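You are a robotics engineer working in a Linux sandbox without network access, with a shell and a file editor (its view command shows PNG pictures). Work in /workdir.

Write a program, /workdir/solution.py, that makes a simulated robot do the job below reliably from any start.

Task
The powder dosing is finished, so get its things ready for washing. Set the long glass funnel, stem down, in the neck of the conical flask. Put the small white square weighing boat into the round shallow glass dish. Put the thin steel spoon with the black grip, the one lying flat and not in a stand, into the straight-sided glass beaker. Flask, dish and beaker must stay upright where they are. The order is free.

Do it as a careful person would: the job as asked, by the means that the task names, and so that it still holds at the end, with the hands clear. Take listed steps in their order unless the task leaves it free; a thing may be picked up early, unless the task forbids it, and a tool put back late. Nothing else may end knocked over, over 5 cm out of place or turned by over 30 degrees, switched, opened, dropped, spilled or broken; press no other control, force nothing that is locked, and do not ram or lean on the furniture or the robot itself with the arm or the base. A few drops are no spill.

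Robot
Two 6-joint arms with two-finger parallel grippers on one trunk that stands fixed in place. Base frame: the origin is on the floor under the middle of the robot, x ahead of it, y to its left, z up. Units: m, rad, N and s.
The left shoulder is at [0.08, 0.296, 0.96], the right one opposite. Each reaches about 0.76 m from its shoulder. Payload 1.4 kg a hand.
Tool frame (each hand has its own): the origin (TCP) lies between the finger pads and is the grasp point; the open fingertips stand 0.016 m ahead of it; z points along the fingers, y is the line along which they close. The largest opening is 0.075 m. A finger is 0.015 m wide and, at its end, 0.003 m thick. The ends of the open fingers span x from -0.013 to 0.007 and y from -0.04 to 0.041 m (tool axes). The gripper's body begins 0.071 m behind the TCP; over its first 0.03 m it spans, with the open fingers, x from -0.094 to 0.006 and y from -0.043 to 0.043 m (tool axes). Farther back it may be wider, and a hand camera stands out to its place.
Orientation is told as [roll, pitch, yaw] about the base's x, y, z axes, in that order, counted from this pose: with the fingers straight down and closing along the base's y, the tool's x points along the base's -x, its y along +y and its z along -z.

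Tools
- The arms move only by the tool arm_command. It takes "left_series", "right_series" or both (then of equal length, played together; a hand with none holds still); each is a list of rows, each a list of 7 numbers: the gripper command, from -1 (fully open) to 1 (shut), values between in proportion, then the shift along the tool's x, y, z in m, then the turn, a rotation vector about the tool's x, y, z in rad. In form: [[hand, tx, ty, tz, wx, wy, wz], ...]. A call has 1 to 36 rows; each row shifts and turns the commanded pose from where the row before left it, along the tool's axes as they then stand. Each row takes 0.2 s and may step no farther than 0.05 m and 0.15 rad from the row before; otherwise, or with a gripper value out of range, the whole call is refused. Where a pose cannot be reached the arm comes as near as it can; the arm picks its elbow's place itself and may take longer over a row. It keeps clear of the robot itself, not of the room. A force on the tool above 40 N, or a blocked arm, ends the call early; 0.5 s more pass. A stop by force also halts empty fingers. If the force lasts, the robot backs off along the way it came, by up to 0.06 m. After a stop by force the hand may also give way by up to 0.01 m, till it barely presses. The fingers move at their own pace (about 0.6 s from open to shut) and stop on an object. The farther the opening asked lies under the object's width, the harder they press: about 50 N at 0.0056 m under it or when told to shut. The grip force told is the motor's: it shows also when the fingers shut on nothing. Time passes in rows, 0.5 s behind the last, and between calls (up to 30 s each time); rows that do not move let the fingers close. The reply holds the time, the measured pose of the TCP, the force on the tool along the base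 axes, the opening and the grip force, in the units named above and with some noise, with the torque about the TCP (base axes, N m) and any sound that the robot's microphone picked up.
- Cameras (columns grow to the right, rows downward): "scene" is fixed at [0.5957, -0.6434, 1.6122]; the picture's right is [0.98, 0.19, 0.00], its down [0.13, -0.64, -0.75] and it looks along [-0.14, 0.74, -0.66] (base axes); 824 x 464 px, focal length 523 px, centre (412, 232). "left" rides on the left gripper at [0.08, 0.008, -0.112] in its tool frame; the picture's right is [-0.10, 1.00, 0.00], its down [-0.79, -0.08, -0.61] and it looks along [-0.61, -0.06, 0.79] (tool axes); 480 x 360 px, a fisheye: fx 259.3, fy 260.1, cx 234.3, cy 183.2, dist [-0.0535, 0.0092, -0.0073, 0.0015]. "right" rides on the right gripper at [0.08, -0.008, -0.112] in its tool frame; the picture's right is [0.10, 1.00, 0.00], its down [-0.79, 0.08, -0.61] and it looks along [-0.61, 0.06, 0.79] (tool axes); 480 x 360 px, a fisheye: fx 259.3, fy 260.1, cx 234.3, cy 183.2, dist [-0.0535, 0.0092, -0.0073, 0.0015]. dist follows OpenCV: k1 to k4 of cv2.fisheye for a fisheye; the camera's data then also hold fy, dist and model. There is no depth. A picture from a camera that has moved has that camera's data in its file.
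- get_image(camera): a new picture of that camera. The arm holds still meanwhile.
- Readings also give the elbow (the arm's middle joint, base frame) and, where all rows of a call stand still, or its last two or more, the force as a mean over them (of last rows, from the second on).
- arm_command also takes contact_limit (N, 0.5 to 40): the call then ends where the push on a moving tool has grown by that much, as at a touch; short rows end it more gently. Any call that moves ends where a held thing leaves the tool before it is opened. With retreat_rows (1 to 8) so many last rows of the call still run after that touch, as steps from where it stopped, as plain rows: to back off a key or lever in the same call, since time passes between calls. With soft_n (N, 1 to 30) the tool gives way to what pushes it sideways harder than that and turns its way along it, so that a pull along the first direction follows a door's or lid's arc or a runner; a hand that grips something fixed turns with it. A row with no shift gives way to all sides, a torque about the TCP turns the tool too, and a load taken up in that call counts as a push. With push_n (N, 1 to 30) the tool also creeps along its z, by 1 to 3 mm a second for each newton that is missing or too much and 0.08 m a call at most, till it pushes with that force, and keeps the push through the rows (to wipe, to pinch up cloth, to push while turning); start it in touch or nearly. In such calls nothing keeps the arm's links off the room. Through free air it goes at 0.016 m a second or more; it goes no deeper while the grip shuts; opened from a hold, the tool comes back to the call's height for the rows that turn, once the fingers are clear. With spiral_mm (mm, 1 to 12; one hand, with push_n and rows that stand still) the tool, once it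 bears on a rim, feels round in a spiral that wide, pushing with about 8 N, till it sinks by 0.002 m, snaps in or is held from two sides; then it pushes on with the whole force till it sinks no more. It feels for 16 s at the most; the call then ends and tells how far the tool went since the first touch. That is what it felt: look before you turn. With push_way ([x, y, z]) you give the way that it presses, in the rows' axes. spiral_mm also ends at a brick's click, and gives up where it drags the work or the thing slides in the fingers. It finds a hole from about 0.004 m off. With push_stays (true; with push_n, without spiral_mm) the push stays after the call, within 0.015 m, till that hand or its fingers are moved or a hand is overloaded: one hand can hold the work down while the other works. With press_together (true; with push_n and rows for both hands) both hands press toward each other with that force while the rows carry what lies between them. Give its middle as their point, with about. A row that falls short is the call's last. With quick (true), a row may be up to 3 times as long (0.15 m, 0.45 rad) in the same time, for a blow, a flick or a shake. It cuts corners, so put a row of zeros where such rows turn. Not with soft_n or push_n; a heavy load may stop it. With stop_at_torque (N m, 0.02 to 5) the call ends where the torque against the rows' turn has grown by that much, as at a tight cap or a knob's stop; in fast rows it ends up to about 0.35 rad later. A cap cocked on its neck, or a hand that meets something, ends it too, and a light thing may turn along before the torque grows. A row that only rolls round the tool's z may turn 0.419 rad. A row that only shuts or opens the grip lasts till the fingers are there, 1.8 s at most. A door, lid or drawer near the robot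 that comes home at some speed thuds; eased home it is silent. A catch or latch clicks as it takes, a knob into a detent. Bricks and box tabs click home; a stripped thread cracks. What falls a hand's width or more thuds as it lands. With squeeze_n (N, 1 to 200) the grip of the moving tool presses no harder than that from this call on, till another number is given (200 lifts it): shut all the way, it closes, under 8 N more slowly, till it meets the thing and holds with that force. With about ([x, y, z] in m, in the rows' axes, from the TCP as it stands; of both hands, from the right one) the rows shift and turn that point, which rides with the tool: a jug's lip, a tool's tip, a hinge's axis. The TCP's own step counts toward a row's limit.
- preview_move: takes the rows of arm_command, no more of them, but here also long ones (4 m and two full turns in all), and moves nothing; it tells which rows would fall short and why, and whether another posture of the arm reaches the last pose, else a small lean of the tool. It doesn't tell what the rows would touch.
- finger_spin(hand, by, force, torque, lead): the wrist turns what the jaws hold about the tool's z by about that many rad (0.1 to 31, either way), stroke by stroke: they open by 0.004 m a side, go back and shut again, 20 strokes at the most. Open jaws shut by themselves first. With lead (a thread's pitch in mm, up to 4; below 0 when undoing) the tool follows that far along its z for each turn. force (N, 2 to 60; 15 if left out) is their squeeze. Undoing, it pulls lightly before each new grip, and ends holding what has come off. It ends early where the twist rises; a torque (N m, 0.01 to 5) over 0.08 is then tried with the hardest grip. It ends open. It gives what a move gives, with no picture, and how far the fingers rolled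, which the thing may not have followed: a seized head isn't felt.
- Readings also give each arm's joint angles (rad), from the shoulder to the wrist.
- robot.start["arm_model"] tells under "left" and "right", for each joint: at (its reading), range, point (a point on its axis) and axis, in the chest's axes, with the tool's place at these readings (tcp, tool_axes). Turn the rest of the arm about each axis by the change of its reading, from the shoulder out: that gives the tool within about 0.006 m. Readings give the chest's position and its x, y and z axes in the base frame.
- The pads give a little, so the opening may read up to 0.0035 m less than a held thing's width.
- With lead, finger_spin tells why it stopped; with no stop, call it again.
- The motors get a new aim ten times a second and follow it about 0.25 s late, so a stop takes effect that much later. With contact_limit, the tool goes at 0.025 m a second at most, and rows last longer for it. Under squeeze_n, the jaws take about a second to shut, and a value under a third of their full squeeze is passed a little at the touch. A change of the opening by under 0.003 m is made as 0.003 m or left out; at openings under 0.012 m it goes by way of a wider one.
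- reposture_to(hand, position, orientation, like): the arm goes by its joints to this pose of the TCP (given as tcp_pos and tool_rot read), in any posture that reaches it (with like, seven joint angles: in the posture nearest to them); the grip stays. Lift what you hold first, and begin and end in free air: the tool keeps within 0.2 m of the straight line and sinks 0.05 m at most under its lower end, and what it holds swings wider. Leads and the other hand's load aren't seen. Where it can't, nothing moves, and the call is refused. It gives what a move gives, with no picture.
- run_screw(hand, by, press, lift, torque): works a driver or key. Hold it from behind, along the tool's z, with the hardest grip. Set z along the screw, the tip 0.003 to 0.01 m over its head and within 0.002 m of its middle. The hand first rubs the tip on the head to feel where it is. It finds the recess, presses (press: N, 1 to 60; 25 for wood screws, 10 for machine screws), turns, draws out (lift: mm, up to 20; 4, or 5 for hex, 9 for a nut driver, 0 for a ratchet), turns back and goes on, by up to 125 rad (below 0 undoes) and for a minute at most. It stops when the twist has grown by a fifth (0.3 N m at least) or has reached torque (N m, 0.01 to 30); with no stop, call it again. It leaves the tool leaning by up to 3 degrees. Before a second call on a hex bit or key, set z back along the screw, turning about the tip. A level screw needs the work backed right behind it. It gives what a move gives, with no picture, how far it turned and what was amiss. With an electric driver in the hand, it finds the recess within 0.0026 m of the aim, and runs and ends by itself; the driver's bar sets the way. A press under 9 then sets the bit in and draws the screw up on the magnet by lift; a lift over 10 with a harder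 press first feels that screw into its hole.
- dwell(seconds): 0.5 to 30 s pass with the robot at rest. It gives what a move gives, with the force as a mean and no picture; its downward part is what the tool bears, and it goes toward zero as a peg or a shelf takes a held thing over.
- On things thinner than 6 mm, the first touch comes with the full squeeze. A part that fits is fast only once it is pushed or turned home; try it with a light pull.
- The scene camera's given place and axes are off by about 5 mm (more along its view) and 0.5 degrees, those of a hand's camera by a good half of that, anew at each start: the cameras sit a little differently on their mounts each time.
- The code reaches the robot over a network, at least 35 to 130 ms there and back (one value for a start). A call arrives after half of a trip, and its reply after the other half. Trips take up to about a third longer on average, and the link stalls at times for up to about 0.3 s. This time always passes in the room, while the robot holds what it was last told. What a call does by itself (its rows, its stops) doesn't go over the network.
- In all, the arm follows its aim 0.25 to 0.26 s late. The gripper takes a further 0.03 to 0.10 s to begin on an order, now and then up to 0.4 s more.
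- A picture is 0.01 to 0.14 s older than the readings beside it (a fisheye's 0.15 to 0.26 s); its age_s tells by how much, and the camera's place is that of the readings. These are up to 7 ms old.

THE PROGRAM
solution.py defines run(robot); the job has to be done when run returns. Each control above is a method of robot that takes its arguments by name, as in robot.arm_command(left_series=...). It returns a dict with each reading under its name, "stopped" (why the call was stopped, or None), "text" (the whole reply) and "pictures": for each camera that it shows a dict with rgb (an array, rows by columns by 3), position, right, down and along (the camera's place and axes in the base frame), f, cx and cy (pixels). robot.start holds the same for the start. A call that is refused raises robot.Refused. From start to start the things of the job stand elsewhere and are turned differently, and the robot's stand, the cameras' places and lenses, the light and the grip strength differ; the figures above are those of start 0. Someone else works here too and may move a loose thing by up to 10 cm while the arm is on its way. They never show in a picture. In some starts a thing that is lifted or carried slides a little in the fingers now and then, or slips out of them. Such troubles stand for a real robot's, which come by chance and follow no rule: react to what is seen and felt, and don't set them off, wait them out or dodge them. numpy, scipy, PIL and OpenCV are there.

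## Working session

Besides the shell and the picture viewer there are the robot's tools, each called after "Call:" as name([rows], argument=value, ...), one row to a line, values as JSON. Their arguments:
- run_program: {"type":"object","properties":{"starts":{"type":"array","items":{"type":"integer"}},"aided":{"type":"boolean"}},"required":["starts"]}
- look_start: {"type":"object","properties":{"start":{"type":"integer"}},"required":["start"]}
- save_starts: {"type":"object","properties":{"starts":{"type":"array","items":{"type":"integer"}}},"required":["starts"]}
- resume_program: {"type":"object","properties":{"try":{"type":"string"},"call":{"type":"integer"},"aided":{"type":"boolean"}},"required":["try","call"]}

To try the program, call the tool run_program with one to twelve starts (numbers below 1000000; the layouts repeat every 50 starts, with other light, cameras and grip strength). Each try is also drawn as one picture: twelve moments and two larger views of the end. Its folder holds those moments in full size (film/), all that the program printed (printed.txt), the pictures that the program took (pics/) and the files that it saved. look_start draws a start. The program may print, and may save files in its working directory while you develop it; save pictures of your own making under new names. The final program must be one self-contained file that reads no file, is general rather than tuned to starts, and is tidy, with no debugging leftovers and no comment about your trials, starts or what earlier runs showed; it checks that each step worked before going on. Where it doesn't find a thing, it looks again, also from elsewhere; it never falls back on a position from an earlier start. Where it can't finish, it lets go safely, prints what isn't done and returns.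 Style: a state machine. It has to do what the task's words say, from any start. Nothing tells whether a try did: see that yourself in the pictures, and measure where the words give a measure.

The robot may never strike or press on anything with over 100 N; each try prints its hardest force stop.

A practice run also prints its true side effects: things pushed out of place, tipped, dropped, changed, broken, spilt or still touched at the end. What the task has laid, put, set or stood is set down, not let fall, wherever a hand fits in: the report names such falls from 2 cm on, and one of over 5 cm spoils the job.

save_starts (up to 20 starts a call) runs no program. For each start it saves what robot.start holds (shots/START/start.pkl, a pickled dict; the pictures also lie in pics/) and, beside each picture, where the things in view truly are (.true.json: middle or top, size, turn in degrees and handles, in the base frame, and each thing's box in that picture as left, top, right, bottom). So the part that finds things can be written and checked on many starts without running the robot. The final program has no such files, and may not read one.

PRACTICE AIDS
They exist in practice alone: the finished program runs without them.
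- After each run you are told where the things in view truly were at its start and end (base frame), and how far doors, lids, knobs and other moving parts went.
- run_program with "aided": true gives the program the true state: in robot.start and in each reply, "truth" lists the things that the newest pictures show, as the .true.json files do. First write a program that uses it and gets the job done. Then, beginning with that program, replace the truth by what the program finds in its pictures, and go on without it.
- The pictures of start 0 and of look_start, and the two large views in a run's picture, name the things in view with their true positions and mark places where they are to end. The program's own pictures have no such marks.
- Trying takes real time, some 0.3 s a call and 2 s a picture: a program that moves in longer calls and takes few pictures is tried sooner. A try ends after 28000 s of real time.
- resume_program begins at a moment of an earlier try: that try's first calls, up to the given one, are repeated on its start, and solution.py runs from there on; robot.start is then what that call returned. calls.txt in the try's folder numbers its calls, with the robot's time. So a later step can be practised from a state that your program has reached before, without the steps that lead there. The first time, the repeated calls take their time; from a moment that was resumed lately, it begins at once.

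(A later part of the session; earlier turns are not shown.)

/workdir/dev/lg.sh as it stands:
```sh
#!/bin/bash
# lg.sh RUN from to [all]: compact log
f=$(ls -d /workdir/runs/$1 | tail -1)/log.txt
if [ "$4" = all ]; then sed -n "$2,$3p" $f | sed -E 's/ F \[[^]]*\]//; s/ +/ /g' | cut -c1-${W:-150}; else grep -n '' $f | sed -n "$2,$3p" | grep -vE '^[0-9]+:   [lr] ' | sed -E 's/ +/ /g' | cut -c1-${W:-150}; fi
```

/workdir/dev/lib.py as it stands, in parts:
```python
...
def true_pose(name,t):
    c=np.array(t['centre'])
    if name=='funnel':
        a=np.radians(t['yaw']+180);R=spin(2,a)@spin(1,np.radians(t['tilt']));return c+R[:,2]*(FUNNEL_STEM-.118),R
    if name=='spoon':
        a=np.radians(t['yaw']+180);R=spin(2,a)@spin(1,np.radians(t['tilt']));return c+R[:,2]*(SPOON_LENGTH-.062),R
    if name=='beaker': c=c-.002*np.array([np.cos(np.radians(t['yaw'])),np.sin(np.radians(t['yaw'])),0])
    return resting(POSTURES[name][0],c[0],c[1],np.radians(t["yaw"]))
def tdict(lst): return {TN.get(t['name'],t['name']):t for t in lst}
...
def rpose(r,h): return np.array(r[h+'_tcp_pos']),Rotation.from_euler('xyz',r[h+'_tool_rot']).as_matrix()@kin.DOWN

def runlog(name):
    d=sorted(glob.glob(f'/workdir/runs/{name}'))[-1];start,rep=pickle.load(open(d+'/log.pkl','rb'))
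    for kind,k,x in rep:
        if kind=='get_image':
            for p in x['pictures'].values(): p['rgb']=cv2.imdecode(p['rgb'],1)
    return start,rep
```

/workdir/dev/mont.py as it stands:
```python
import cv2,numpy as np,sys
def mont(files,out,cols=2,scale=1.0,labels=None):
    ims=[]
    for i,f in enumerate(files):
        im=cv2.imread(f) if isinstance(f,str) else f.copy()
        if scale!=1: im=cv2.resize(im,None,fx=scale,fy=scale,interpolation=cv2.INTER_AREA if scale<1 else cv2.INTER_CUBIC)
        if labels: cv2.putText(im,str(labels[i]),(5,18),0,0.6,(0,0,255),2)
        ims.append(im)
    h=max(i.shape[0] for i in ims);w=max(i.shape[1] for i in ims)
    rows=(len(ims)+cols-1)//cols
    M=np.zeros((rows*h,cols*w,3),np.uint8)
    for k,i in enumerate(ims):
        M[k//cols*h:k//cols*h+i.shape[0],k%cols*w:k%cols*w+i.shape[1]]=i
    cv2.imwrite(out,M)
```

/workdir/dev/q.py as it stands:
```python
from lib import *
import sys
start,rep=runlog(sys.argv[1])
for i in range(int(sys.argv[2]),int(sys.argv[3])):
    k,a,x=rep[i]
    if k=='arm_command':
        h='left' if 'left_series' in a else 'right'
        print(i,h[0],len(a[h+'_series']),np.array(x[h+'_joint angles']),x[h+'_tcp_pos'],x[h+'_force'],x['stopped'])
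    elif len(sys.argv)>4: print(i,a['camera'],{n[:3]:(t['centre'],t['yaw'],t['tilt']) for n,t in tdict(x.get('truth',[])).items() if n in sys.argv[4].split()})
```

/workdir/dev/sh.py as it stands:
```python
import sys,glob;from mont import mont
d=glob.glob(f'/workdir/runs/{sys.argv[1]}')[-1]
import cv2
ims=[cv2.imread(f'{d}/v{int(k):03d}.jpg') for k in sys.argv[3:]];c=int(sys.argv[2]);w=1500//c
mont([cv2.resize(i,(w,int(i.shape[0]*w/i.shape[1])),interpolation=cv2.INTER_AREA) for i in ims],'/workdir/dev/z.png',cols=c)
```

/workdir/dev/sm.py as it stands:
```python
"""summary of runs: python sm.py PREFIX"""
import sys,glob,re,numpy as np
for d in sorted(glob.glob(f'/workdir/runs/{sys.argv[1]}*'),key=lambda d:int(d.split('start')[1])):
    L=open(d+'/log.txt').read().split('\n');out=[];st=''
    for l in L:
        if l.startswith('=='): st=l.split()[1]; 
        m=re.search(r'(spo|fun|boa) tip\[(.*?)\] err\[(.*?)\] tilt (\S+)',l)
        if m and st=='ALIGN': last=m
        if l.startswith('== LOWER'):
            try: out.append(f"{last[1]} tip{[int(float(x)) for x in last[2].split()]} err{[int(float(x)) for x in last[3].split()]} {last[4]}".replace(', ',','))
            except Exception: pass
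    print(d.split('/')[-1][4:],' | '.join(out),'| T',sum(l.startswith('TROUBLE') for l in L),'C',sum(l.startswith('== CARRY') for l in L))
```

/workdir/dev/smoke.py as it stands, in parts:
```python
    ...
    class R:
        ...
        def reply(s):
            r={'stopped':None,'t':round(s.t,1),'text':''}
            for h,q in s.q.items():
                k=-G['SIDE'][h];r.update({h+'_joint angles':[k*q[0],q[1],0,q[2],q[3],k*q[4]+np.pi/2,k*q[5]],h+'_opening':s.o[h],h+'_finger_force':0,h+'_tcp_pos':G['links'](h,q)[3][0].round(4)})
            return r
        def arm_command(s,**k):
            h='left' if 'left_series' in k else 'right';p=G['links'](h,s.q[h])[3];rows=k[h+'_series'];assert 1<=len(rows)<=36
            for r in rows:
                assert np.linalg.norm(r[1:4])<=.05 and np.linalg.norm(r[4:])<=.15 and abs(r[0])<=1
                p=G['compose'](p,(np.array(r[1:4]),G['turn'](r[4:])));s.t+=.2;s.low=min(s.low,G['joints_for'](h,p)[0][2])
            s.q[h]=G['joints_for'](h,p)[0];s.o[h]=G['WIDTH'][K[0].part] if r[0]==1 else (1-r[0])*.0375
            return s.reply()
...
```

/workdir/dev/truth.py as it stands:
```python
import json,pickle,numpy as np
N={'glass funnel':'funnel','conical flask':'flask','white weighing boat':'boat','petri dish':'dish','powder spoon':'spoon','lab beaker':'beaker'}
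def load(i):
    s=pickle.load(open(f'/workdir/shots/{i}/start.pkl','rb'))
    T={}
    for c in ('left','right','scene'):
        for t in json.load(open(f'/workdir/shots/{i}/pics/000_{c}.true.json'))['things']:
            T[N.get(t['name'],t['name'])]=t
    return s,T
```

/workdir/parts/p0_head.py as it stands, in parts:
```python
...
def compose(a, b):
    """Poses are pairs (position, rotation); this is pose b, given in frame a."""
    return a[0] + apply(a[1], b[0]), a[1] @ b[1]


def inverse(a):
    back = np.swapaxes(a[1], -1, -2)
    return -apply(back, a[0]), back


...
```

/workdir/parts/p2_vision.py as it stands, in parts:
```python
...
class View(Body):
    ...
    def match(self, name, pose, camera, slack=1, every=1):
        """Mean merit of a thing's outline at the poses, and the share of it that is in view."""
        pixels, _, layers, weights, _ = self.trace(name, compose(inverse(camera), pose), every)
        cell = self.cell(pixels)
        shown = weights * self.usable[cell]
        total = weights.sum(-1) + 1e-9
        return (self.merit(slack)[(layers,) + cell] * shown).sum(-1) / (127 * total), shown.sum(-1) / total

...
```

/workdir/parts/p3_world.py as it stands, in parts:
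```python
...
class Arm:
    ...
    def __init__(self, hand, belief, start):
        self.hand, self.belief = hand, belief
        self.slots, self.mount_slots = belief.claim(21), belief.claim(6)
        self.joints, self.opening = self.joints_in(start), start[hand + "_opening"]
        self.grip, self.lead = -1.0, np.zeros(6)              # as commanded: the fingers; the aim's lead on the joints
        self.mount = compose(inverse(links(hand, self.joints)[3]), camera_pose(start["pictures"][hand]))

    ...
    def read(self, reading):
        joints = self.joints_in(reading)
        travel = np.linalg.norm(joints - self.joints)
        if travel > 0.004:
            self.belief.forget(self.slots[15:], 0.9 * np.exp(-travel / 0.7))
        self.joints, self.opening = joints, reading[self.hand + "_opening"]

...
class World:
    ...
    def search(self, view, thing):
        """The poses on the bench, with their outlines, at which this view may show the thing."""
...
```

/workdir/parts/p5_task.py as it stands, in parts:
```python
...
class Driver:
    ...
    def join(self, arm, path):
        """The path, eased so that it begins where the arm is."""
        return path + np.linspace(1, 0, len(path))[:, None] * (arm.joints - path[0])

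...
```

Call:
run_program(starts=[1,6,12,16,22,27,30,35], aided=true)

```text
start 1: the program ran to its end; ended at 371 s after 193 calls; force stops 0; side effects: none; picture: runs/019_start1/film.png
truly, at the start (base frame, m): glass funnel middle [0.495, 0.05, 0.934], turned 180.0 degrees; conical flask middle [0.704, -0.015, 0.982], turned -172.0 degrees; white weighing boat middle [0.519, 0.387, 0.915], turned 156.0 degrees; petri dish middle [0.485, 0.261, 0.917], turned -15.0 degrees; powder spoon middle [0.46, -0.15, 0.924], turned -179.0 degrees; lab beaker middle [0.574, -0.067, 0.957], turned 83.0 degrees; balance power key middle [0.677, 0.295, 0.959], slid to -0.0 (shut 0.0, open 0.002); balance front door middle [0.642, 0.47, 1.099], slid to 0.0 (shut 0.0, open 0.16); balance tare key middle [0.717, 0.295, 0.959], slid to -0.0 (shut 0.0, open 0.002)
truly, at the end (base frame, m): glass funnel middle [0.704, -0.018, 1.029], turned -161.0 degrees; conical flask middle [0.704, -0.019, 0.982], turned -170.0 degrees; white weighing boat middle [0.482, 0.261, 0.919], turned 176.0 degrees; petri dish middle [0.481, 0.262, 0.917], turned -14.0 degrees; powder spoon middle [0.575, -0.071, 0.972], turned -163.0 degrees; lab beaker middle [0.574, -0.067, 0.957], turned 83.0 degrees; balance front door middle [0.642, 0.47, 1.099], slid to 0.0 (shut 0.0, open 0.16); balance power key middle [0.677, 0.295, 0.959], slid to -0.0 (shut 0.0, open 0.002); acrylic cabinet door middle [0.708, -0.332, 1.163], turned to 0.0 degrees (shut 0.0, open 100.0)
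truly, parts that move: balance power key slides from 0 (shut) to 2 (open) mm: -0 at the start, -0 to -0 on the way, -0 at the end; balance front door slides from 0 (shut) to 160 (open) mm: 0 at the start, 0 to 0 on the way, 0 at the end; balance tare key slides from 0 (shut) to 2 (open) mm: -0 at the start, -0 to -0 on the way, -0 at the end; acrylic cabinet door turns from 0 (shut) to 100 (open) degrees: 0 at the start, 0 to 0 on the way, 0 at the end; weighing pan slides from 0 (shut) to 3 (open) mm: 0 at the start, 0 to 0 on the way, 0 at the end; balance calibrate key slides from 0 (shut) to 2 (open) mm: -0 at the start, -0 to -0 on the way, -0 at the end; balance print key slides from 0 (shut) to 2 (open) mm: -0 at the start, -0 to -0 on the way, -0 at the end; balance far door slides from 0 (shut) to 160 (open) mm: 0 at the start, 0 to 0 on the way, 0 at the end
Could not bring the thing over its vessel: the left arm stopped: dropped on purpose
Could not take hold of the thing: the boat is not between the fingers
Could not bring the thing over its vessel: the left arm stopped: dropped on purpose
The boat is in the dish.
The spoon is in the beaker.
The funnel is in the flask.

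start 6: the program ran to its end; ended at 423 s after 199 calls; force stops 0; side effects: none; picture: runs/019_start6/film.png
truly, at the start (base frame, m): glass funnel middle [0.495, 0.05, 0.934], turned 180.0 degrees; conical flask middle [0.632, -0.074, 0.982], turned -77.0 degrees; white weighing boat middle [0.527, 0.337, 0.915], turned -171.0 degrees; petri dish middle [0.571, 0.174, 0.917], turned -68.0 degrees; powder spoon middle [0.46, -0.15, 0.924], turned -179.0 degrees; lab beaker middle [0.594, -0.301, 0.957], turned 141.0 degrees; balance power key middle [0.677, 0.295, 0.959], slid to -0.0 (shut 0.0, open 0.002); balance front door middle [0.642, 0.47, 1.099], slid to 0.0 (shut 0.0, open 0.16); balance tare key middle [0.717, 0.295, 0.959], slid to -0.0 (shut 0.0, open 0.002)
truly, at the end (base frame, m): glass funnel middle [0.632, -0.075, 1.029], turned 13.0 degrees; conical flask middle [0.632, -0.074, 0.982], turned -77.0 degrees; white weighing boat middle [0.572, 0.17, 0.919], turned 166.0 degrees; petri dish middle [0.571, 0.174, 0.917], turned -69.0 degrees; powder spoon middle [0.592, -0.302, 0.972], turned -129.0 degrees; lab beaker middle [0.594, -0.301, 0.957], turned 141.0 degrees; balance front door middle [0.642, 0.47, 1.099], slid to 0.0 (shut 0.0, open 0.16); balance power key middle [0.677, 0.295, 0.959], slid to -0.0 (shut 0.0, open 0.002); acrylic cabinet door middle [0.708, -0.332, 1.163], turned to 0.0 degrees (shut 0.0, open 100.0); balance tare key middle [0.717, 0.295, 0.959], slid to -0.0 (shut 0.0, open 0.002)
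truly, parts that move: balance power key slides from 0 (shut) to 2 (open) mm: -0 at the start, -0 to -0 on the way, -0 at the end; balance front door slides from 0 (shut) to 160 (open) mm: 0 at the start, 0 to 0 on the way, 0 at the end; balance tare key slides from 0 (shut) to 2 (open) mm: -0 at the start, -0 to -0 on the way, -0 at the end; acrylic cabinet door turns from 0 (shut) to 100 (open) degrees: 0 at the start, 0 to 0 on the way, 0 at the end; weighing pan slides from 0 (shut) to 3 (open) mm: 0 at the start, 0 to 0 on the way, 0 at the end; balance far door slides from 0 (shut) to 160 (open) mm: 0 at the start, 0 to 0 on the way, 0 at the end; balance calibrate key slides from 0 (shut) to 2 (open) mm: -0 at the start, -0 to -0 on the way, -0 at the end; balance print key slides from 0 (shut) to 2 (open) mm: -0 at the start, -0 to -0 on the way, -0 at the end
Could not bring the thing over its vessel: the left arm stopped: dropped on purpose
Could not bring the thing over its vessel: the left arm stopped: dropped on purpose
Could not lift the thing: the right arm stopped: stopped in row 6 (right hand): the held thing left the tool; the commanded pose is now the measured one
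The boat is in the dish.
The spoon is in the beaker.
The funnel is in the flask.

start 12: the program ran to its end; ended at 482 s after 232 calls; force stops 0; side effects: none; picture: runs/019_start12/film.png
truly, at the start (base frame, m): glass funnel middle [0.495, 0.0, 0.934], turned 180.0 degrees; conical flask middle [0.701, 0.006, 0.982], turned 127.0 degrees; white weighing boat middle [0.578, 0.221, 0.915], turned -170.0 degrees; petri dish middle [0.479, 0.219, 0.917], turned 13.0 degrees; powder spoon middle [0.46, -0.2, 0.924], turned -179.0 degrees; lab beaker middle [0.577, -0.306, 0.957], turned -98.0 degrees; balance front door middle [0.642, 0.42, 1.099], slid to 0.0 (shut 0.0, open 0.16); balance power key middle [0.677, 0.245, 0.959], slid to -0.0 (shut 0.0, open 0.002); balance tare key middle [0.717, 0.245, 0.959], slid to -0.0 (shut 0.0, open 0.002); analytical balance middle [0.737, 0.392, 1.072], turned -90.0 degrees
truly, at the end (base frame, m): glass funnel middle [0.694, 0.006, 1.032], turned -48.0 degrees; conical flask middle [0.701, 0.006, 0.982], turned 127.0 degrees; white weighing boat middle [0.481, 0.219, 0.919], turned 170.0 degrees; petri dish middle [0.478, 0.219, 0.917], turned 13.0 degrees; powder spoon middle [0.575, -0.306, 0.972], turned 148.0 degrees; lab beaker middle [0.577, -0.306, 0.957], turned -98.0 degrees; balance front door middle [0.642, 0.42, 1.099], slid to 0.0 (shut 0.0, open 0.16); acrylic cabinet door middle [0.708, -0.382, 1.163], turned to 0.0 degrees (shut 0.0, open 100.0)
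truly, parts that move: balance front door slides from 0 (shut) to 160 (open) mm: 0 at the start, 0 to 0 on the way, 0 at the end; balance power key slides from 0 (shut) to 2 (open) mm: -0 at the start, -0 to -0 on the way, -0 at the end; balance tare key slides from 0 (shut) to 2 (open) mm: -0 at the start, -0 to -0 on the way, -0 at the end; acrylic cabinet door turns from 0 (shut) to 100 (open) degrees: 0 at the start, 0 to 0 on the way, 0 at the end; weighing pan slides from 0 (shut) to 3 (open) mm: 0 at the start, 0 to 0 on the way, 0 at the end; balance print key slides from 0 (shut) to 2 (open) mm: -0 at the start, -0 to -0 on the way, -0 at the end; lower acrylic tray slides from 0 (shut) to 170 (open) mm: 0 at the start, 0 to 0 on the way, 0 at the end; balance calibrate key slides from 0 (shut) to 2 (open) mm: -0 at the start, -0 to -0 on the way, -0 at the end
Could not bring the thing over its vessel: the right arm stopped: dropped on purpose
Could not bring the thing over its vessel: the left arm stopped: dropped on purpose
The boat is in the dish.
The spoon is in the beaker.
The funnel is in the flask.

start 16: the program ran to its end; ended at 658 s after 290 calls; force stops 0; side effects: none; picture: runs/019_start16/film.png
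truly, at the start (base frame, m): glass funnel middle [0.495, 0.05, 0.934], turned 180.0 degrees; conical flask middle [0.641, -0.074, 0.982], turned -59.0 degrees; white weighing boat middle [0.551, 0.346, 0.915], turned 109.0 degrees; petri dish middle [0.459, 0.174, 0.917], turned -55.0 degrees; powder spoon middle [0.46, -0.15, 0.924], turned -179.0 degrees; lab beaker middle [0.556, -0.236, 0.957], turned -109.0 degrees; balance power key middle [0.677, 0.295, 0.959], slid to -0.0 (shut 0.0, open 0.002); balance front door middle [0.642, 0.47, 1.099], slid to 0.0 (shut 0.0, open 0.16); balance tare key middle [0.717, 0.295, 0.959], slid to -0.0 (shut 0.0, open 0.002)
truly, at the end (base frame, m): glass funnel middle [0.641, -0.075, 1.029], turned -159.0 degrees; conical flask middle [0.64, -0.073, 0.982], turned -59.0 degrees; white weighing boat middle [0.46, 0.174, 0.919], turned 75.0 degrees; petri dish middle [0.459, 0.174, 0.917], turned -55.0 degrees; powder spoon middle [0.553, -0.239, 0.972], turned -165.0 degrees; lab beaker middle [0.556, -0.236, 0.957], turned -109.0 degrees; balance front door middle [0.642, 0.47, 1.099], slid to 0.0 (shut 0.0, open 0.16); acrylic cabinet door middle [0.708, -0.332, 1.163], turned to 0.0 degrees (shut 0.0, open 100.0)
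truly, parts that move: balance power key slides from 0 (shut) to 2 (open) mm: -0 at the start, -0 to -0 on the way, -0 at the end; balance front door slides from 0 (shut) to 160 (open) mm: 0 at the start, 0 to 0 on the way, 0 at the end; balance tare key slides from 0 (shut) to 2 (open) mm: -0 at the start, -0 to -0 on the way, -0 at the end; acrylic cabinet door turns from 0 (shut) to 100 (open) degrees: 0 at the start, 0 to 0 on the way, 0 at the end; weighing pan slides from 0 (shut) to 3 (open) mm: 0 at the start, 0 to 0 on the way, 0 at the end; balance far door slides from 0 (shut) to 160 (open) mm: 0 at the start, 0 to 0 on the way, 0 at the end; balance calibrate key slides from 0 (shut) to 2 (open) mm: -0 at the start, -0 to -0 on the way, -0 at the end; lower acrylic tray slides from 0 (shut) to 170 (open) mm: 0 at the start, 0 to 0 on the way, 0 at the end
Could not lift the thing: the left arm stopped: stopped in row 8 (left hand): the held thing left the tool; the commanded pose is now the measured one
Could not bring the thing over its vessel: the left arm stopped: dropped on purpose
Could not line the thing up with the vessel's mouth: the spoon does not show
Could not lift the thing: the left arm stopped: stopped in row 7 (left hand): the held thing left the tool; the commanded pose is now the measured one
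Could not lift the thing: the left arm stopped: stopped in row 6 (left hand): the held thing left the tool; the commanded pose is now the measured one
Could not bring the thing over its vessel: the left arm stopped: dropped on purpose
The boat is in the dish.
The spoon is in the beaker.
The funnel is in the flask.

start 22: the program ran to its end; ended at 789 s after 454 calls; force stops 0; side effects: funnel is still touched; picture: runs/019_start22/film.png
truly, at the start (base frame, m): glass funnel middle [0.495, 0.0, 0.934], turned 180.0 degrees; conical flask middle [0.691, -0.086, 0.982], turned -25.0 degrees; white weighing boat middle [0.569, 0.313, 0.915], turned 166.0 degrees; petri dish middle [0.409, 0.106, 0.917], turned 96.0 degrees; powder spoon middle [0.46, -0.2, 0.924], turned -179.0 degrees; lab beaker middle [0.552, -0.288, 0.957], turned -112.0 degrees; balance front door middle [0.642, 0.42, 1.099], slid to 0.0 (shut 0.0, open 0.16); balance power key middle [0.677, 0.245, 0.959], slid to -0.0 (shut 0.0, open 0.002); balance tare key middle [0.717, 0.245, 0.959], slid to -0.0 (shut 0.0, open 0.002); analytical balance middle [0.737, 0.392, 1.072], turned -90.0 degrees; glass vial middle [0.737, 0.428, 1.034], turned -90.0 degrees
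truly, at the end (base frame, m): glass funnel middle [0.664, -0.067, 1.204], turned 176.0 degrees; conical flask middle [0.691, -0.087, 0.982], turned -25.0 degrees; white weighing boat middle [0.404, 0.114, 0.924], turned 153.0 degrees; petri dish middle [0.415, 0.132, 0.917], turned 95.0 degrees; powder spoon middle [0.549, -0.291, 0.971], turned -146.0 degrees; lab beaker middle [0.551, -0.289, 0.957], turned -112.0 degrees; acrylic cabinet door middle [0.708, -0.382, 1.163], turned to 0.0 degrees (shut 0.0, open 100.0); glass vial middle [0.909, 0.066, 0.942], turned -16.0 degrees; middle acrylic tray middle [0.884, -0.396, 1.161], slid to 0.0 (shut 0.0, open 0.17); glass vial middle [0.91, 0.094, 0.942], turned -53.0 degrees; top acrylic tray middle [0.884, -0.396, 1.279], slid to 0.0 (shut 0.0, open 0.17); glass vial middle [0.942, 0.065, 0.942], turned 95.0 degrees; glass vial middle [0.91, 0.123, 0.942], turned -90.0 degrees; glass vial middle [0.942, 0.094, 0.942], turned 58.0 degrees; clear acrylic cabinet middle [0.892, -0.396, 1.16], turned -94.0 degrees; lower acrylic tray middle [0.884, -0.396, 1.039], slid to 0.0 (shut 0.0, open 0.17)
truly, parts that move: balance front door slides from 0 (shut) to 160 (open) mm: 0 at the start, 0 to 0 on the way, 0 at the end; balance power key slides from 0 (shut) to 2 (open) mm: -0 at the start, -0 to -0 on the way, -0 at the end; balance tare key slides from 0 (shut) to 2 (open) mm: -0 at the start, -0 to -0 on the way, -0 at the end; acrylic cabinet door turns from 0 (shut) to 100 (open) degrees: 0 at the start, 0 to 0 on the way, 0 at the end; weighing pan slides from 0 (shut) to 3 (open) mm: 0 at the start, 0 to 0 on the way, 0 at the end; balance far door slides from 0 (shut) to 160 (open) mm: 0 at the start, 0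 to 0 on the way, 0 at the end; balance calibrate key slides from 0 (shut) to 2 (open) mm: -0 at the start, -0 to -0 on the way, -0 at the end; balance print key slides from 0 (shut) to 2 (open) mm: -0 at the start, -0 to -0 on the way, -0 at the end
mmanded pose is now the measured one
Could not bring the thing over its vessel: the left arm stopped: stopped in row 8 (left hand): the held thing left the tool; the commanded pose is now the measured one
Could not take hold of the thing: the boat is not between the fingers
Could not take hold of the thing: the boat is not between the fingers
Could not take hold of the thing: the fingers did not close on the boat as planned
Could not take hold of the thing: the left arm stopped: stopped in row 6 (left hand): the held thing left the tool; the commanded pose is now the measured one
Could not take hold of the thing: the boat is not between the fingers
Could not bring the thing over its vessel: the right arm stopped: dropped on purpose
Could not lift the thing: the left arm stopped: stopped in row 6 (left hand): the held thing left the tool; the commanded pose is now the measured one
Could not lay the thing on the bench for a new grip: no free place for the funnel
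Could not lay the thing on the bench for a new grip: no free place for the funnel
Could not lay the thing on the bench for a new grip: no free place for the funnel
Could not lay the thing on the bench for a new grip: no free place for the funnel
Could not lay the thing on the bench for a new grip: no free place for the funnel
Could not lay the thing on the bench for a new grip: no free place for the funnel
Could not lay the thing on the bench for a new grip: no free place for the funnel
Could not lay the thing on the bench for a new grip: no free place for the funnel
Could not lay the thing on the bench for a new grip: no free place for the funnel
Could not lay the thing on the bench for a new grip: no free place for the funnel
Could not lay the thing on the bench for a new grip: no free place for the funnel
Could not lay the thing on the bench for a new grip: no free place for the funnel
Could not lay the thing on the bench for a new grip: no free place for the funnel
Could not lay the thing on the bench for a new grip: no free place for the funnel
Could not lay the thing on the bench for a new grip: no free place for the funnel
Could not lay the thing on the bench for a new grip: no free place for the funnel
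Could not lay the thing on the bench for a new grip: no free place for the funnel
Could not lay the thing on the bench for a new grip: no free place for the funnel
NOT DONE: the boat has not been seen in the dish.
The spoon is in the beaker.
NOT DONE: the funnel has not been seen in the flask.

start 27: the program ran to its end; ended at 429 s after 219 calls; force stops 0; side effects: none; picture: runs/019_start27/film.png
truly, at the start (base frame, m): glass funnel middle [0.495, 0.05, 0.934], turned 180.0 degrees; conical flask middle [0.736, -0.018, 0.982], turned 102.0 degrees; white weighing boat middle [0.522, 0.362, 0.915], turned 151.0 degrees; petri dish middle [0.591, 0.169, 0.917], turned 127.0 degrees; powder spoon middle [0.46, -0.15, 0.924], turned -179.0 degrees; lab beaker middle [0.473, -0.231, 0.957], turned 155.0 degrees; balance front door middle [0.642, 0.47, 1.099], slid to 0.0 (shut 0.0, open 0.16)
truly, at the end (base frame, m): glass funnel middle [0.741, -0.024, 1.032], turned -72.0 degrees; conical flask middle [0.736, -0.018, 0.982], turned 102.0 degrees; white weighing boat middle [0.593, 0.169, 0.919], turned 168.0 degrees; petri dish middle [0.591, 0.169, 0.917], turned 127.0 degrees; powder spoon middle [0.476, -0.239, 0.972], turned -170.0 degrees; lab beaker middle [0.473, -0.231, 0.957], turned 155.0 degrees; balance front door middle [0.642, 0.47, 1.099], slid to 0.0 (shut 0.0, open 0.16); acrylic cabinet door middle [0.708, -0.332, 1.163], turned to 0.0 degrees (shut 0.0, open 100.0)
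truly, parts that move: balance front door slides from 0 (shut) to 160 (open) mm: 0 at the start, 0 to 0 on the way, 0 at the end; acrylic cabinet door turns from 0 (shut) to 100 (open) degrees: 0 at the start, 0 to 0 on the way, 0 at the end; weighing pan slides from 0 (shut) to 3 (open) mm: 0 at the start, 0 to 0 on the way, 0 at the end; balance far door slides from 0 (shut) to 160 (open) mm: 0 at the start, 0 to 0 on the way, 0 at the end; balance power key slides from 0 (shut) to 2 (open) mm: -0 at the start, -0 to -0 on the way, -0 at the end; balance tare key slides from 0 (shut) to 2 (open) mm: -0 at the start, -0 to -0 on the way, -0 at the end; balance calibrate key slides from 0 (shut) to 2 (open) mm: -0 at the start, -0 to -0 on the way, -0 at the end; balance print key slides from 0 (shut) to 2 (open) mm: -0 at the start, -0 to -0 on the way, -0 at the end
Could not bring the thing over its vessel: the left arm stopped: dropped on purpose
Could not bring the hand over the thing: the boat is not there
Could not take hold of the thing: the fingers did not close on the funnel as planned
Could not bring the thing over its vessel: the right arm stopped: dropped on purpose
The boat is in the dish.
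The spoon is in the beaker.
The funnel is in the flask.

start 30: the program ran to its end; ended at 380 s after 199 calls; force stops 0; side effects: none; picture: runs/019_start30/film.png
truly, at the start (base frame, m): glass funnel middle [0.495, 0.05, 0.934], turned 180.0 degrees; conical flask middle [0.602, -0.129, 0.982], turned -157.0 degrees; white weighing boat middle [0.474, 0.37, 0.915], turned 123.0 degrees; petri dish middle [0.608, 0.185, 0.917], turned 179.0 degrees; powder spoon middle [0.46, -0.15, 0.924], turned -179.0 degrees; lab beaker middle [0.595, -0.325, 0.957], turned -83.0 degrees; balance front door middle [0.642, 0.47, 1.099], slid to 0.0 (shut 0.0, open 0.16)
truly, at the end (base frame, m): glass funnel middle [0.601, -0.129, 1.029], turned 74.0 degrees; conical flask middle [0.602, -0.128, 0.982], turned -157.0 degrees; white weighing boat middle [0.612, 0.185, 0.919], turned 79.0 degrees; petri dish middle [0.609, 0.187, 0.917], turned 178.0 degrees; powder spoon middle [0.593, -0.326, 0.972], turned -173.0 degrees; lab beaker middle [0.595, -0.325, 0.957], turned -83.0 degrees; balance front door middle [0.642, 0.47, 1.099], slid to 0.0 (shut 0.0, open 0.16); acrylic cabinet door middle [0.708, -0.332, 1.163], turned to 0.0 degrees (shut 0.0, open 100.0)
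truly, parts that move: balance front door slides from 0 (shut) to 160 (open) mm: 0 at the start, 0 to 0 on the way, 0 at the end; acrylic cabinet door turns from 0 (shut) to 100 (open) degrees: 0 at the start, 0 to 0 on the way, 0 at the end; weighing pan slides from 0 (shut) to 3 (open) mm: 0 at the start, 0 to 0 on the way, 0 at the end; balance far door slides from 0 (shut) to 160 (open) mm: 0 at the start, 0 to 0 on the way, 0 at the end; balance power key slides from 0 (shut) to 2 (open) mm: -0 at the start, -0 to -0 on the way, -0 at the end; balance tare key slides from 0 (shut) to 2 (open) mm: -0 at the start, -0 to -0 on the way, -0 at the end; balance calibrate key slides from 0 (shut) to 2 (open) mm: -0 at the start, -0 to -0 on the way, -0 at the end; balance print key slides from 0 (shut) to 2 (open) mm: -0 at the start, -0 to -0 on the way, -0 at the end
Could not bring the thing over its vessel: the left arm stopped: dropped on purpose
Could not lift the thing: the left arm stopped: stopped in row 7 (left hand): the held thing left the tool; the commanded pose is now the measured one
Could not bring the thing over its vessel: the left arm stopped: dropped on purpose
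The boat is in the dish.
The spoon is in the beaker.
The funnel is in the flask.

start 35: the program ran to its end; ended at 383 s after 191 calls; force stops 0; side effects: none; picture: runs/019_start35/film.png
truly, at the start (base frame, m): glass funnel middle [0.495, 0.05, 0.934], turned 180.0 degrees; conical flask middle [0.529, -0.059, 0.982], turned 5.0 degrees; white weighing boat middle [0.39, 0.241, 0.915], turned 15.0 degrees; petri dish middle [0.526, 0.228, 0.917], turned -18.0 degrees; powder spoon middle [0.46, -0.15, 0.924], turned -179.0 degrees; lab beaker middle [0.625, -0.201, 0.957], turned 35.0 degrees; balance front door middle [0.642, 0.47, 1.099], slid to 0.0 (shut 0.0, open 0.16)
truly, at the end (base frame, m): glass funnel middle [0.529, -0.059, 1.029], turned -130.0 degrees; conical flask middle [0.529, -0.059, 0.982], turned 5.0 degrees; white weighing boat middle [0.528, 0.229, 0.919], turned -9.0 degrees; petri dish middle [0.526, 0.228, 0.917], turned -19.0 degrees; powder spoon middle [0.621, -0.203, 0.971], turned -110.0 degrees; lab beaker middle [0.625, -0.201, 0.957], turned 35.0 degrees; balance front door middle [0.642, 0.47, 1.099], slid to 0.0 (shut 0.0, open 0.16); acrylic cabinet door middle [0.708, -0.332, 1.163], turned to 0.0 degrees (shut 0.0, open 100.0)
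truly, parts that move: balance front door slides from 0 (shut) to 160 (open) mm: 0 at the start, 0 to 0 on the way, 0 at the end; acrylic cabinet door turns from 0 (shut) to 100 (open) degrees: 0 at the start, 0 to 0 on the way, 0 at the end; weighing pan slides from 0 (shut) to 3 (open) mm: 0 at the start, 0 to 0 on the way, 0 at the end; balance far door slides from 0 (shut) to 160 (open) mm: 0 at the start, 0 to 0 on the way, 0 at the end; lower acrylic tray slides from 0 (shut) to 170 (open) mm: 0 at the start, 0 to 0 on the way, 0 at the end; middle acrylic tray slides from 0 (shut) to 170 (open) mm: 0 at the start, 0 to 0 on the way, 0 at the end; balance power key slides from 0 (shut) to 2 (open) mm: -0 at the start, -0 to -0 on the way, -0 at the end; balance tare key slides from 0 (shut) to 2 (open) mm: -0 at the start, -0 to -0 on the way, -0 at the end
Could not bring the thing over its vessel: the left arm stopped: dropped on purpose
Could not take hold of the thing: the spoon is not between the fingers
Could not bring the thing over its vessel: the left arm stopped: dropped on purpose
The boat is in the dish.
The spoon is in the beaker.
The funnel is in the flask.
```

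```bash
cd /workdir/dev; python3 sm.py 019; grep -n "TROUBLE\|== CHOOSE\|^boat\|^funnel\|^relay\|DROP\|== LAY\|== CARRY" ../runs/019_start22/log.txt | cut -c1-90 | head -62; python3 q.py 019_start22 0 330 "boat dish" | grep "boa" | cut -d' ' -f1,3- | uniq -f1| cut -c1-170
```

```text
start1 boa tip[1,0,40] err[-1,0,-1] 0/1 | spo tip[6,-2,114] err[-5,2,1] 22/21 | fun tip[0,4,158] err[-2,-2,-3] 5/5 | T 3 C 5
start6 boa tip[2,0,35] err[-2,0,0] 0/8 | spo tip[-2,3,120] err[2,0,-4] 21/22 | fun tip[4,4,159] err[-3,-4,-3] 0/1 | T 3 C 6
start12 spo tip[0,-4,115] err[1,0,-2] 20/21 | fun tip[-2,5,164] err[1,-6,-5] 1/5 | boa tip[5,-1,49] err[-3,0,-1] 0/0 | T 2 C 5
start16 boa tip[4,2,46] err[-2,0,0] 0/9 | spo tip[-6,-4,114] err[5,2,0] 23/23 | fun tip[1,1,155] err[-3,1,1] 1/0 | T 6 C 10
start22 spo tip[-5,-7,110] err[5,7,3] 22/24 | T 30 C 24
start27 boa tip[1,-2,46] err[0,0,0] 0/0 | spo tip[-1,-2,120] err[2,5,-2] 20/21 | fun tip[-1,5,160] err[-2,-3,1] 5/5 | T 4 C 5
start30 boa tip[4,-2,38] err[-3,1,0] 0/1 | spo tip[8,-1,115] err[-7,2,0] 23/19 | fun tip[-2,-7,159] err[2,7,-2] 0/1 | T 3 C 5
start35 boa tip[0,-2,47] err[0,0,0] 0/1 | spo tip[1,7,116] err[-1,-8,-2] 23/20 | fun tip[-5,-6,158] err[5,6,-3] 1/1 | T 3 C 5
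9:== CHOOSE call 5
10:boat 0.02 left
33:== CARRY call 22
35:DROP boat 1
37:TROUBLE the left arm stopped: dropped on purpose
48:== CHOOSE call 31
49:boat 0.02 left
66:TROUBLE the boat is not between the fingers
76:== CHOOSE call 51
77:boat 0.02 left
99:== CARRY call 67
102:TROUBLE the left arm stopped: stopped in row 14 (left hand): the held thing left the t
113:== CHOOSE call 76
114:boat 0.0158 left
137:TROUBLE the left arm stopped: stopped in row 7 (left hand): the held thing left the to
148:== CHOOSE call 101
149:boat 0.0093 left
170:== CARRY call 116
173:TROUBLE the left arm stopped: stopped in row 8 (left hand): the held thing left the to
184:== CHOOSE call 125
185:boat -0.0015 right
202:TROUBLE the boat is not between the fingers
212:== CHOOSE call 145
213:boat -0.002 right
229:TROUBLE the boat is not between the fingers
239:== CHOOSE call 164
240:boat -0.0017 left
260:TROUBLE the fingers did not close on the boat as planned
270:== CHOOSE call 186
271:boat 0.0006 left
291:TROUBLE the left arm stopped: stopped in row 6 (left hand): the held thing left the to
301:== CHOOSE call 208
302:boat 0.0064 left
321:TROUBLE the boat is not between the fingers
331:== CHOOSE call 230
352:== CARRY call 244
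386:== CHOOSE call 268
390:funnel 0.0153 right
410:== CARRY call 285
412:DROP funnel 14
414:TROUBLE the right arm stopped: dropped on purpose
425:== CHOOSE call 294
426:funnel 0.0 left
427:relay 0.0 [-0.0025 -0.     -0.0507] [ 0.2755  0.5807 -0.766 ]
452:TROUBLE the left arm stopped: stopped in row 6 (left hand): the held thing left the to
464:== CHOOSE call 322
465:funnel 0.007 left
488:== CARRY call 339
502:== CARRY call 349
504:== LAY_DOWN call 349
509:TROUBLE no free place for the funnel
515:== CARRY call 356
517:== LAY_DOWN call 356
521:TROUBLE no free place for the funnel
527:== CARRY call 362
529:== LAY_DOWN call 362
533:TROUBLE no free place for the funnel
539:== CARRY call 368
541:== LAY_DOWN call 368
545:TROUBLE no free place for the funnel
551:== CARRY call 374
552:== LAY_DOWN call 374
2 {'boa': ([0.569, 0.313, 0.915], 166.0, 0), 'dis': ([0.409, 0.106, 0.917], 96.0, 0)}
28 {'boa': ([0.551, 0.313, 0.915], 166.0, 0), 'dis': ([0.409, 0.106, 0.917], 96.0, 0)}
40 {'boa': ([0.554, 0.403, 0.915], 166.0, 0), 'dis': ([0.409, 0.106, 0.917], 96.0, 0)}
73 {'boa': ([0.48, 0.175, 0.915], 159.0, 0), 'dis': ([0.409, 0.106, 0.917], 96.0, 0)}
98 {'boa': ([0.476, 0.173, 0.915], 164.0, 0), 'dis': ([0.409, 0.106, 0.917], 96.0, 0)}
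122 {'boa': ([0.399, 0.086, 0.925], 155.0, 19), 'dis': ([0.409, 0.106, 0.917], 96.0, 0)}
183 {'boa': ([0.404, 0.099, 0.925], 155.0, 21), 'dis': ([0.416, 0.121, 0.917], 96.0, 0)}
205 {'boa': ([0.408, 0.106, 0.925], 154.0, 22), 'dis': ([0.42, 0.129, 0.917], 96.0, 0)}
319 {'boa': ([0.404, 0.114, 0.924], 153.0, 18), 'dis': ([0.415, 0.132, 0.917], 95.0, 0)}
```

```bash
cd /workdir/dev; for r in "94 102" "130 137" "163 215"; do W=170 ./lg.sh 019_start22 $r all; done; python3 sh.py 019_start22 2 33 37 47 56
```

```text
 l 4 d4.8 t 105.9 o 0.0693 0.2 z 0.9321 short 1 3 miss [-0. 1. -0.7 0.1 -0.1 0.1]
 settled [ 0. 1. -0.7]
 l 8 d0.0 t 109.7 o 0.0454 6.5 z 0.9318
== LIFT call 66
 l 8 d53.3 t 111.8 o 0.0454 6.4 z 0.97 short 2 41 miss [-0.1 -1.1 -1.8 0.1 0.4 -0.3]
== CARRY call 67
0.02 [-0.4913 0. 0. ]
 l 23 d342.3 t 115.6 o 0.0313 0.0 z 0.9797 stopped in row 14 (left hand): the held thing left the tool; the commanded pose is now the measured one
TROUBLE the left arm stopped: stopped in row 14 (left hand): the held thing left the tool; the commanded pose is now the measured one
 l 4 d6.7 t 146.6 o 0.0708 0.1 z 0.9322 short 2 9 miss [-0.6 0.4 -1.4 -0.2 0.2 -0.1]
 l 4 d4.1 t 148.0 o 0.0708 0.0 z 0.9323 short 2 0 miss [-0.7 0.7 -1.3 0.1 0.2 -0.1]
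 l 4 d4.1 t 149.3 o 0.0708 0.0 z 0.9345 short 1 3 miss [ 0.6 -0.7 0.8 -0.2 -0.1 0.2]
 settled [ 0.6 -0.7 0.8]
 l 8 d0.0 t 153.3 o 0.0454 7.1 z 0.9354
== LIFT call 92
 l 9 d51.3 t 155.6 o 0.0269 0.1 z 0.9772 stopped in row 7 (left hand): the held thing left the tool; the commanded pose is now the measured one
TROUBLE the left arm stopped: stopped in row 7 (left hand): the held thing left the tool; the commanded pose is now the measured one
 l 6 d30.1 t 184.4 o 0.0708 0.0 z 0.9406 short 1 25 miss [-0.8 0.3 0.4 -0. 0.1 0.1]
v52 left bea .32,.33,.33? fun .56(.3) fla .14(.4),-.02(.4) dis .56 spo .55(.7) boa .37 |
 l 4 d7.4 t 186.5 o 0.0708 0.0 z 0.9348 short 2 8 miss [-0.3 0.8 -1.1 0.1 0.1 0.2]
 settled [-0.3 0.8 -1.1]
 l 8 d0.0 t 190.4 o 0.0451 7.2 z 0.9334
== LIFT call 115
 l 9 d55.3 t 192.8 o 0.0449 5.6 z 0.9757 short 2 43 miss [ 0.5 1.6 -0.8 0.3 0.6 0.1]
== CARRY call 116
0.02 [-0.4916 0. 0. ]
 l 8 d94.8 t 195.3 o 0.0317 0.1 z 0.9814 stopped in row 8 (left hand): the held thing left the tool; the commanded pose is now the measured one
TROUBLE the left arm stopped: stopped in row 8 (left hand): the held thing left the tool; the commanded pose is now the measured one
== RECOVER call 117
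 l 8 d0.0 t 197.5 o 0.0 33.7 z 0.9814
 l 2 d0.0 t 198.9 o 0.0701 0.1 z 0.9814
 l 10 d57.2 t 201.4 o 0.0701 0.0 z 1.0395 short 1 60 miss [-0.2 0.1 0.7 -0.1 -0.4 -0.1]
 l 13 d231.7 t 204.6 o 0.0701 0.1 z 1.1253 short 1 223 
 l 2 d0.0 t 205.8 o 0.075 0.1 z 1.1249
== SURVEY call 122
v53 scene bea .54 fun .51(.8) fla .58 dis .64(.6) spo .58 boa .19?,.25?,.54(.3) |
v54 left bea .19(.8),.20(.8),.22? fun .48 fla .24 dis .49 spo .54(.9) boa .24?,.37F,.53TAKEN,.48 |
v55 right bea .44 fun .56 fla .52(.5) dis .56 spo .52 boa .19?,.18?,.16 |
== CHOOSE call 125
boat -0.0015 right
== PREPARE call 125
v56 scene bea .54 fun .52(.8) fla .58 dis .65(.6) spo .57 boa .55(.3) |
== APPROACH call 126
 r 22 d418.6 t 216.8 o 0.075 0.1 z 1.0356 short 9 389 
v57 scene bea .53 fun .49 fla .58 dis .49(.4) spo .59 boa .45(.4) |
v58 right fun .44(.7) dis .59 boa .40 |
 r 2 d0.0 t 219.0 o 0.0699 0.0 z 1.0361
 r 5 d53.9 t 220.6 o 0.0699 0.1 z 0.9883 short 2 47 
v59 scene bea .54 fun .48 fla .58 spo .59 |
v60 right fun .44(.7) dis .59 boa .24,.14?,.10? |
== GRASP call 133
 r 7 d26.9 t 224.0 o 0.0699 0.0 z 0.9624 short 1 28 miss [-1.3 0.2 -0.8 -0.1 0.1 0.2]
v61 right fun .40(.7) dis .58 boa .00,.04,.13?,.12? |
v62 right fun .37(.7) dis .56 boa .01,.16?,.06? |
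v63 scene bea .54 fun .48 fla .58 spo .59 |
v64 right fun .38(.7) dis .56 boa .00,.01,.16?,.07? |
TROUBLE the boat is not between the fingers
== RECOVER call 138
 r 2 d0.0 t 227.7 o 0.0699 0.1 z 0.9621
 r 10 d66.9 t 230.3 o 0.0699 0.1 z 1.0104 short 3 52 miss [-1.1 1.3 -2. -0.1 0.2 0.4]
 r 22 d415.4 t 235.3 o 0.0699 0.1 z 1.1228 short 3 395 
 r 2 d0.0 t 236.5 o 0.075 0.1 z 1.1226
== SURVEY call 142
v65 scene bea .54 fun .52(.8) fla .58 dis .63(.7) spo .57 boa .52(.6) |
v66 left bea .18(.8),.21? fun .47 fla .25 dis .50 spo .55(.9) boa .47 |
v67 right bea .44 fun .55 fla .57(.3) dis .54 spo .51 boa .31 |
== CHOOSE call 145
boat -0.002 right
== PREPARE call 145
v68 scene bea .54 fun .51(.8) fla .58 dis .62(.7) spo .57 boa .53(.6) |
```

```bash
cd /workdir/dev; cat > t45.py <<'E'
import glob,re,sys,collections
L_=collections.Counter();S=collections.defaultdict(list)
for d in sorted(glob.glob('/workdir/runs/'+sys.argv[1])):
    try: L=open(d+'/log.txt').read().split('\n')
    except Exception: continue
    th=None;ev=[];st=''
    for i,l in enumerate(L):
        m=re.match(r'(boat|spoon|funnel) ',l)
        if m: th=m[1]
        if l.startswith('=='): st=l.split()[1]
        if l.startswith('== LIFT'):
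            L_[th]+=1;t0=float(re.search(r' t ([\d.]+)',L[i-1])[1]);ev.append(th[0])
        if l.startswith('DROP'): ev[-1]+='d'
        if l.startswith('   ') and 'held thing left' in l and st!='GRASP' and ev:
            t=float(re.search(r' t ([\d.]+)',l)[1]);S[th].append(round(t-t0,1));ev[-1]=ev[-1].upper()+f'{t-t0:.0f}'
    if any(e[0].isupper() for e in ev): print(d.split('/')[-1],' '.join(ev))
print(L_,{k:len(v) for k,v in S.items()})
E
python3 t45.py '0[01][0-9]_*'
```

```text
006_start0 B6 b B7 s f
006_start5 B5 b s f
007_start0 B8 S2 f
007_start5 B7 s f
007_start9 b s F2 F2 f
008_start0 B3 B6 s f
008_start5 B7 s f
009_start25 b S2 s f
009_start9 b S6 f
010_start23 b sd s s fd F2 f
017_start24 b s F5
017_start33 B7 b s f
017_start36 b s F2 f
017_start5 B6 B11 s f
018_start28 b S6 s f
018_start38 B6 b S6 s s f
018_start7 B2 b s f
019_start16 B2 bd b s s F2 F2 fd f
019_start22 bd B6 B2 B5 s fd F2 f
019_start30 bd B2 b s fd f
019_start6 bd b s fd F2 f
Counter({'funnel': 83, 'spoon': 82, 'boat': 80}) {'boat': 18, 'spoon': 5, 'funnel': 9}
```

```bash
cd /workdir/dev; cat > t46.py <<'E'
from lib import *
import glob,re,sys
for d in sorted(glob.glob('/workdir/runs/'+sys.argv[1])):
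    L=open(d+'/log.txt').read().split('\n');rep=None
    for i,l in enumerate(L):
        m=re.match(r'(boat|spoon|funnel) ',l)
        if m: th=m[1]
        if l.startswith('== LIFT') and th==sys.argv[2]:
            if rep is None: s,rep=pickle.load(open(d+'/log.pkl','rb'))
            c=int(l.split()[-1]);k,a,x=rep[c];h='left' if 'left_series' in a else 'right';y=rep[c-1][2]
            t0,t1=(tdict(z['truth']).get(th) for z in (y,x))
            if not t0: continue
            P=rpose(y,h);p=true_pose(th,t0);g=compose(inverse(P),p)
            print(d.split('/')[-1],h[0],'SLIP' if x['stopped'] else '    ',y[h+'_opening'],y[h+'_finger_force'],re.sub(' +',' ',L[i-2])[8:],'axis',g[1][:,2].round(2),'down',P[1][2,2].round(2),'|',x[h+'_opening'],t1 and (t1['centre'][2],t1['tilt']))
E
python3 t46.py '01[789]_*' funnel
```

```text
017_start11 r      0.0089 32.6  [ 0.5 -0.7 1. ] axis [-0.52 -0.85  0.12] down -0.85 | 0.0089 (0.973, 82)
017_start15 r      0.0095 34.4  [ 1.5 1.4 -0.6] axis [-0.61 -0.72 -0.33] down -0.79 | 0.0095 (0.966, 82)
017_start20 l      0.0092 26.5  [-0.7 -0.3 -0.5] axis [-0.46 -0.83  0.31] down -0.85 | 0.0092 (0.972, 82)
017_start24 r      0.0089 33.9  [-0.2 -0.5 -1.4] axis [-0.62 -0.61 -0.49] down -0.59 | 0.0089 (0.956, 83)
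017_start28 r      0.0092 34.1  [-1.5 -0.8 -1.2] axis [-0.67 -0.68 -0.3 ] down -0.78 | 0.0092 (0.967, 81)
017_start33 r      0.0096 27.0  [-1.3 -0.2 0.5] axis [-0.56 -0.72 -0.39] down -0.81 | 0.0096 (0.966, 82)
017_start36 l SLIP 0.0108 25.9  [-0. -0.5 -0.2] axis [-0.44 -0.74  0.5 ] down -0.77 | 0.0 (0.934, 81)
017_start36 l      0.0097 29.8  [0.2 0.5 0.1] axis [-0.5  -0.73  0.47] down -0.8 | 0.0095 (0.967, 84)
017_start5 r      0.0099 28.4  [-1.1 -0.3 -0.9] axis [-0.6  -0.7  -0.37] down -0.76 | 0.0099 (0.966, 82)
018_start13 r      0.0091 25.8  [ 0.6 -0.3 -0.9] axis [-0.65 -0.58 -0.49] down -0.65 | 0.0091 (0.958, 82)
018_start17 l      0.0118 21.1  [-0.4 1.1 -0.7] axis [-0.36 -0.81  0.46] down -0.79 | 0.0118 (0.967, 81)
018_start28 r      0.0089 36.2  [ 0.2 -0.5 0.4] axis [-0.68 -0.51 -0.52] down -0.65 | 0.0089 (0.96, 83)
018_start38 r      0.0094 24.6  [-0.6 -0.2 -1.3] axis [-0.54 -0.7  -0.46] down -0.82 | 0.0094 (0.971, 82)
018_start7 l      0.0092 25.4  [ 0.5 -0.4 2.7] axis [-0.47 -0.84  0.25] down -0.9 | 0.0092 (0.97, 81)
018_start74 r      0.009 34.3  [1.1 0.6 0.5] axis [-0.65 -0.6  -0.47] down -0.58 | 0.009 (0.954, 83)
019_start1 l      0.0095 31.1  [-1. -0.4 -1. ] axis [-0.49 -0.84  0.25] down -0.9 | 0.0095 (0.973, 82)
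019_start1 l      0.0095 30.7  [-0.5 0.1 0.9] axis [-0.39  0.9  -0.22] down -0.9 | 0.0095 (0.974, 81)
019_start12 r      0.0095 27.8  [-0.3 0.7 0.6] axis [-0.6  -0.78 -0.17] down -0.87 | 0.0095 (0.967, 82)
019_start12 l      0.0088 34.5  [-0.1 0.3 -3.1] axis [ 0.05  0.91 -0.41] down -0.88 | 0.0088 (0.975, 81)
019_start16 l SLIP 0.0091 32.9  [0.2 1. 1.2] axis [-0.47 -0.86  0.21] down -0.92 | 0.0 (0.934, 81)
019_start16 l SLIP 0.0094 29.1  [-1. -0.2 -1.2] axis [-0.6   0.78 -0.2 ] down -0.93 | 0.0 (0.934, 81)
019_start16 l      0.0094 31.4  [ 0.4 -0.1 -0.6] axis [-0.61  0.77 -0.2 ] down -0.92 | 0.0094 (0.969, 82)
019_start16 r      0.0094 33.2  [-0.7 -0.8 -2.8] axis [-0.52  0.83  0.23] down -0.92 | 0.0094 (0.973, 81)
019_start22 r      0.0095 34.2  [-0.1 0.2 -0.8] axis [-0.54 -0.73 -0.41] down -0.79 | 0.0095 (0.965, 82)
019_start22 l SLIP 0.0095 34.3  [ 1.6 -0.1 0.6] axis [ 0.05 -0.92  0.38] down -0.77 | 0.0 (0.934, 81)
019_start22 l      0.0095 25.4  [0.2 0.3 0.3] axis [-0.44 -0.84  0.3 ] down -0.86 | 0.0095 (0.973, 81)
019_start27 r      0.0102 26.1  [ 3.2 1.6 -2.6] axis [-0.67 -0.74 -0.08] down -0.81 | 0.0102 (0.968, 82)
019_start27 l      0.0099 24.4  [-1.3 -1. -0.1] axis [ 0.07  0.96 -0.25] down -0.82 | 0.0099 (0.966, 82)
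019_start30 l      0.0092 34.3  [ 0.3 -0.2 -1.3] axis [-0.45 -0.85  0.27] down -0.89 | 0.0092 (0.969, 82)
019_start30 l      0.0089 35.6  [ 0.3 0.2 -0.7] axis [-0.1  -0.98 -0.15] down -0.95 | 0.0089 (0.97, 81)
019_start35 l      0.0097 30.0  [ 0.8 -0.7 3. ] axis [-0.5  -0.83  0.24] down -0.91 | 0.0096 (0.969, 82)
019_start35 l      0.0096 29.7  [ 0. -0.3 0.9] axis [-0.14  0.91 -0.4 ] down -0.91 | 0.0096 (0.971, 82)
019_start6 l      0.0096 31.7  [ 0.1 -1.1 -0.1] axis [-0.52 -0.81  0.25] down -0.9 | 0.0096 (0.969, 82)
019_start6 r SLIP 0.0096 30.1  [ 0.8 -0.1 -0.3] axis [ 0.46 -0.75 -0.48] down -0.94 | 0.0 (0.934, 81)
019_start6 r      0.0093 30.2  [0.3 0.8 1. ] axis [ 0.45 -0.76 -0.48] down -0.94 | 0.0093 (0.969, 81)
```

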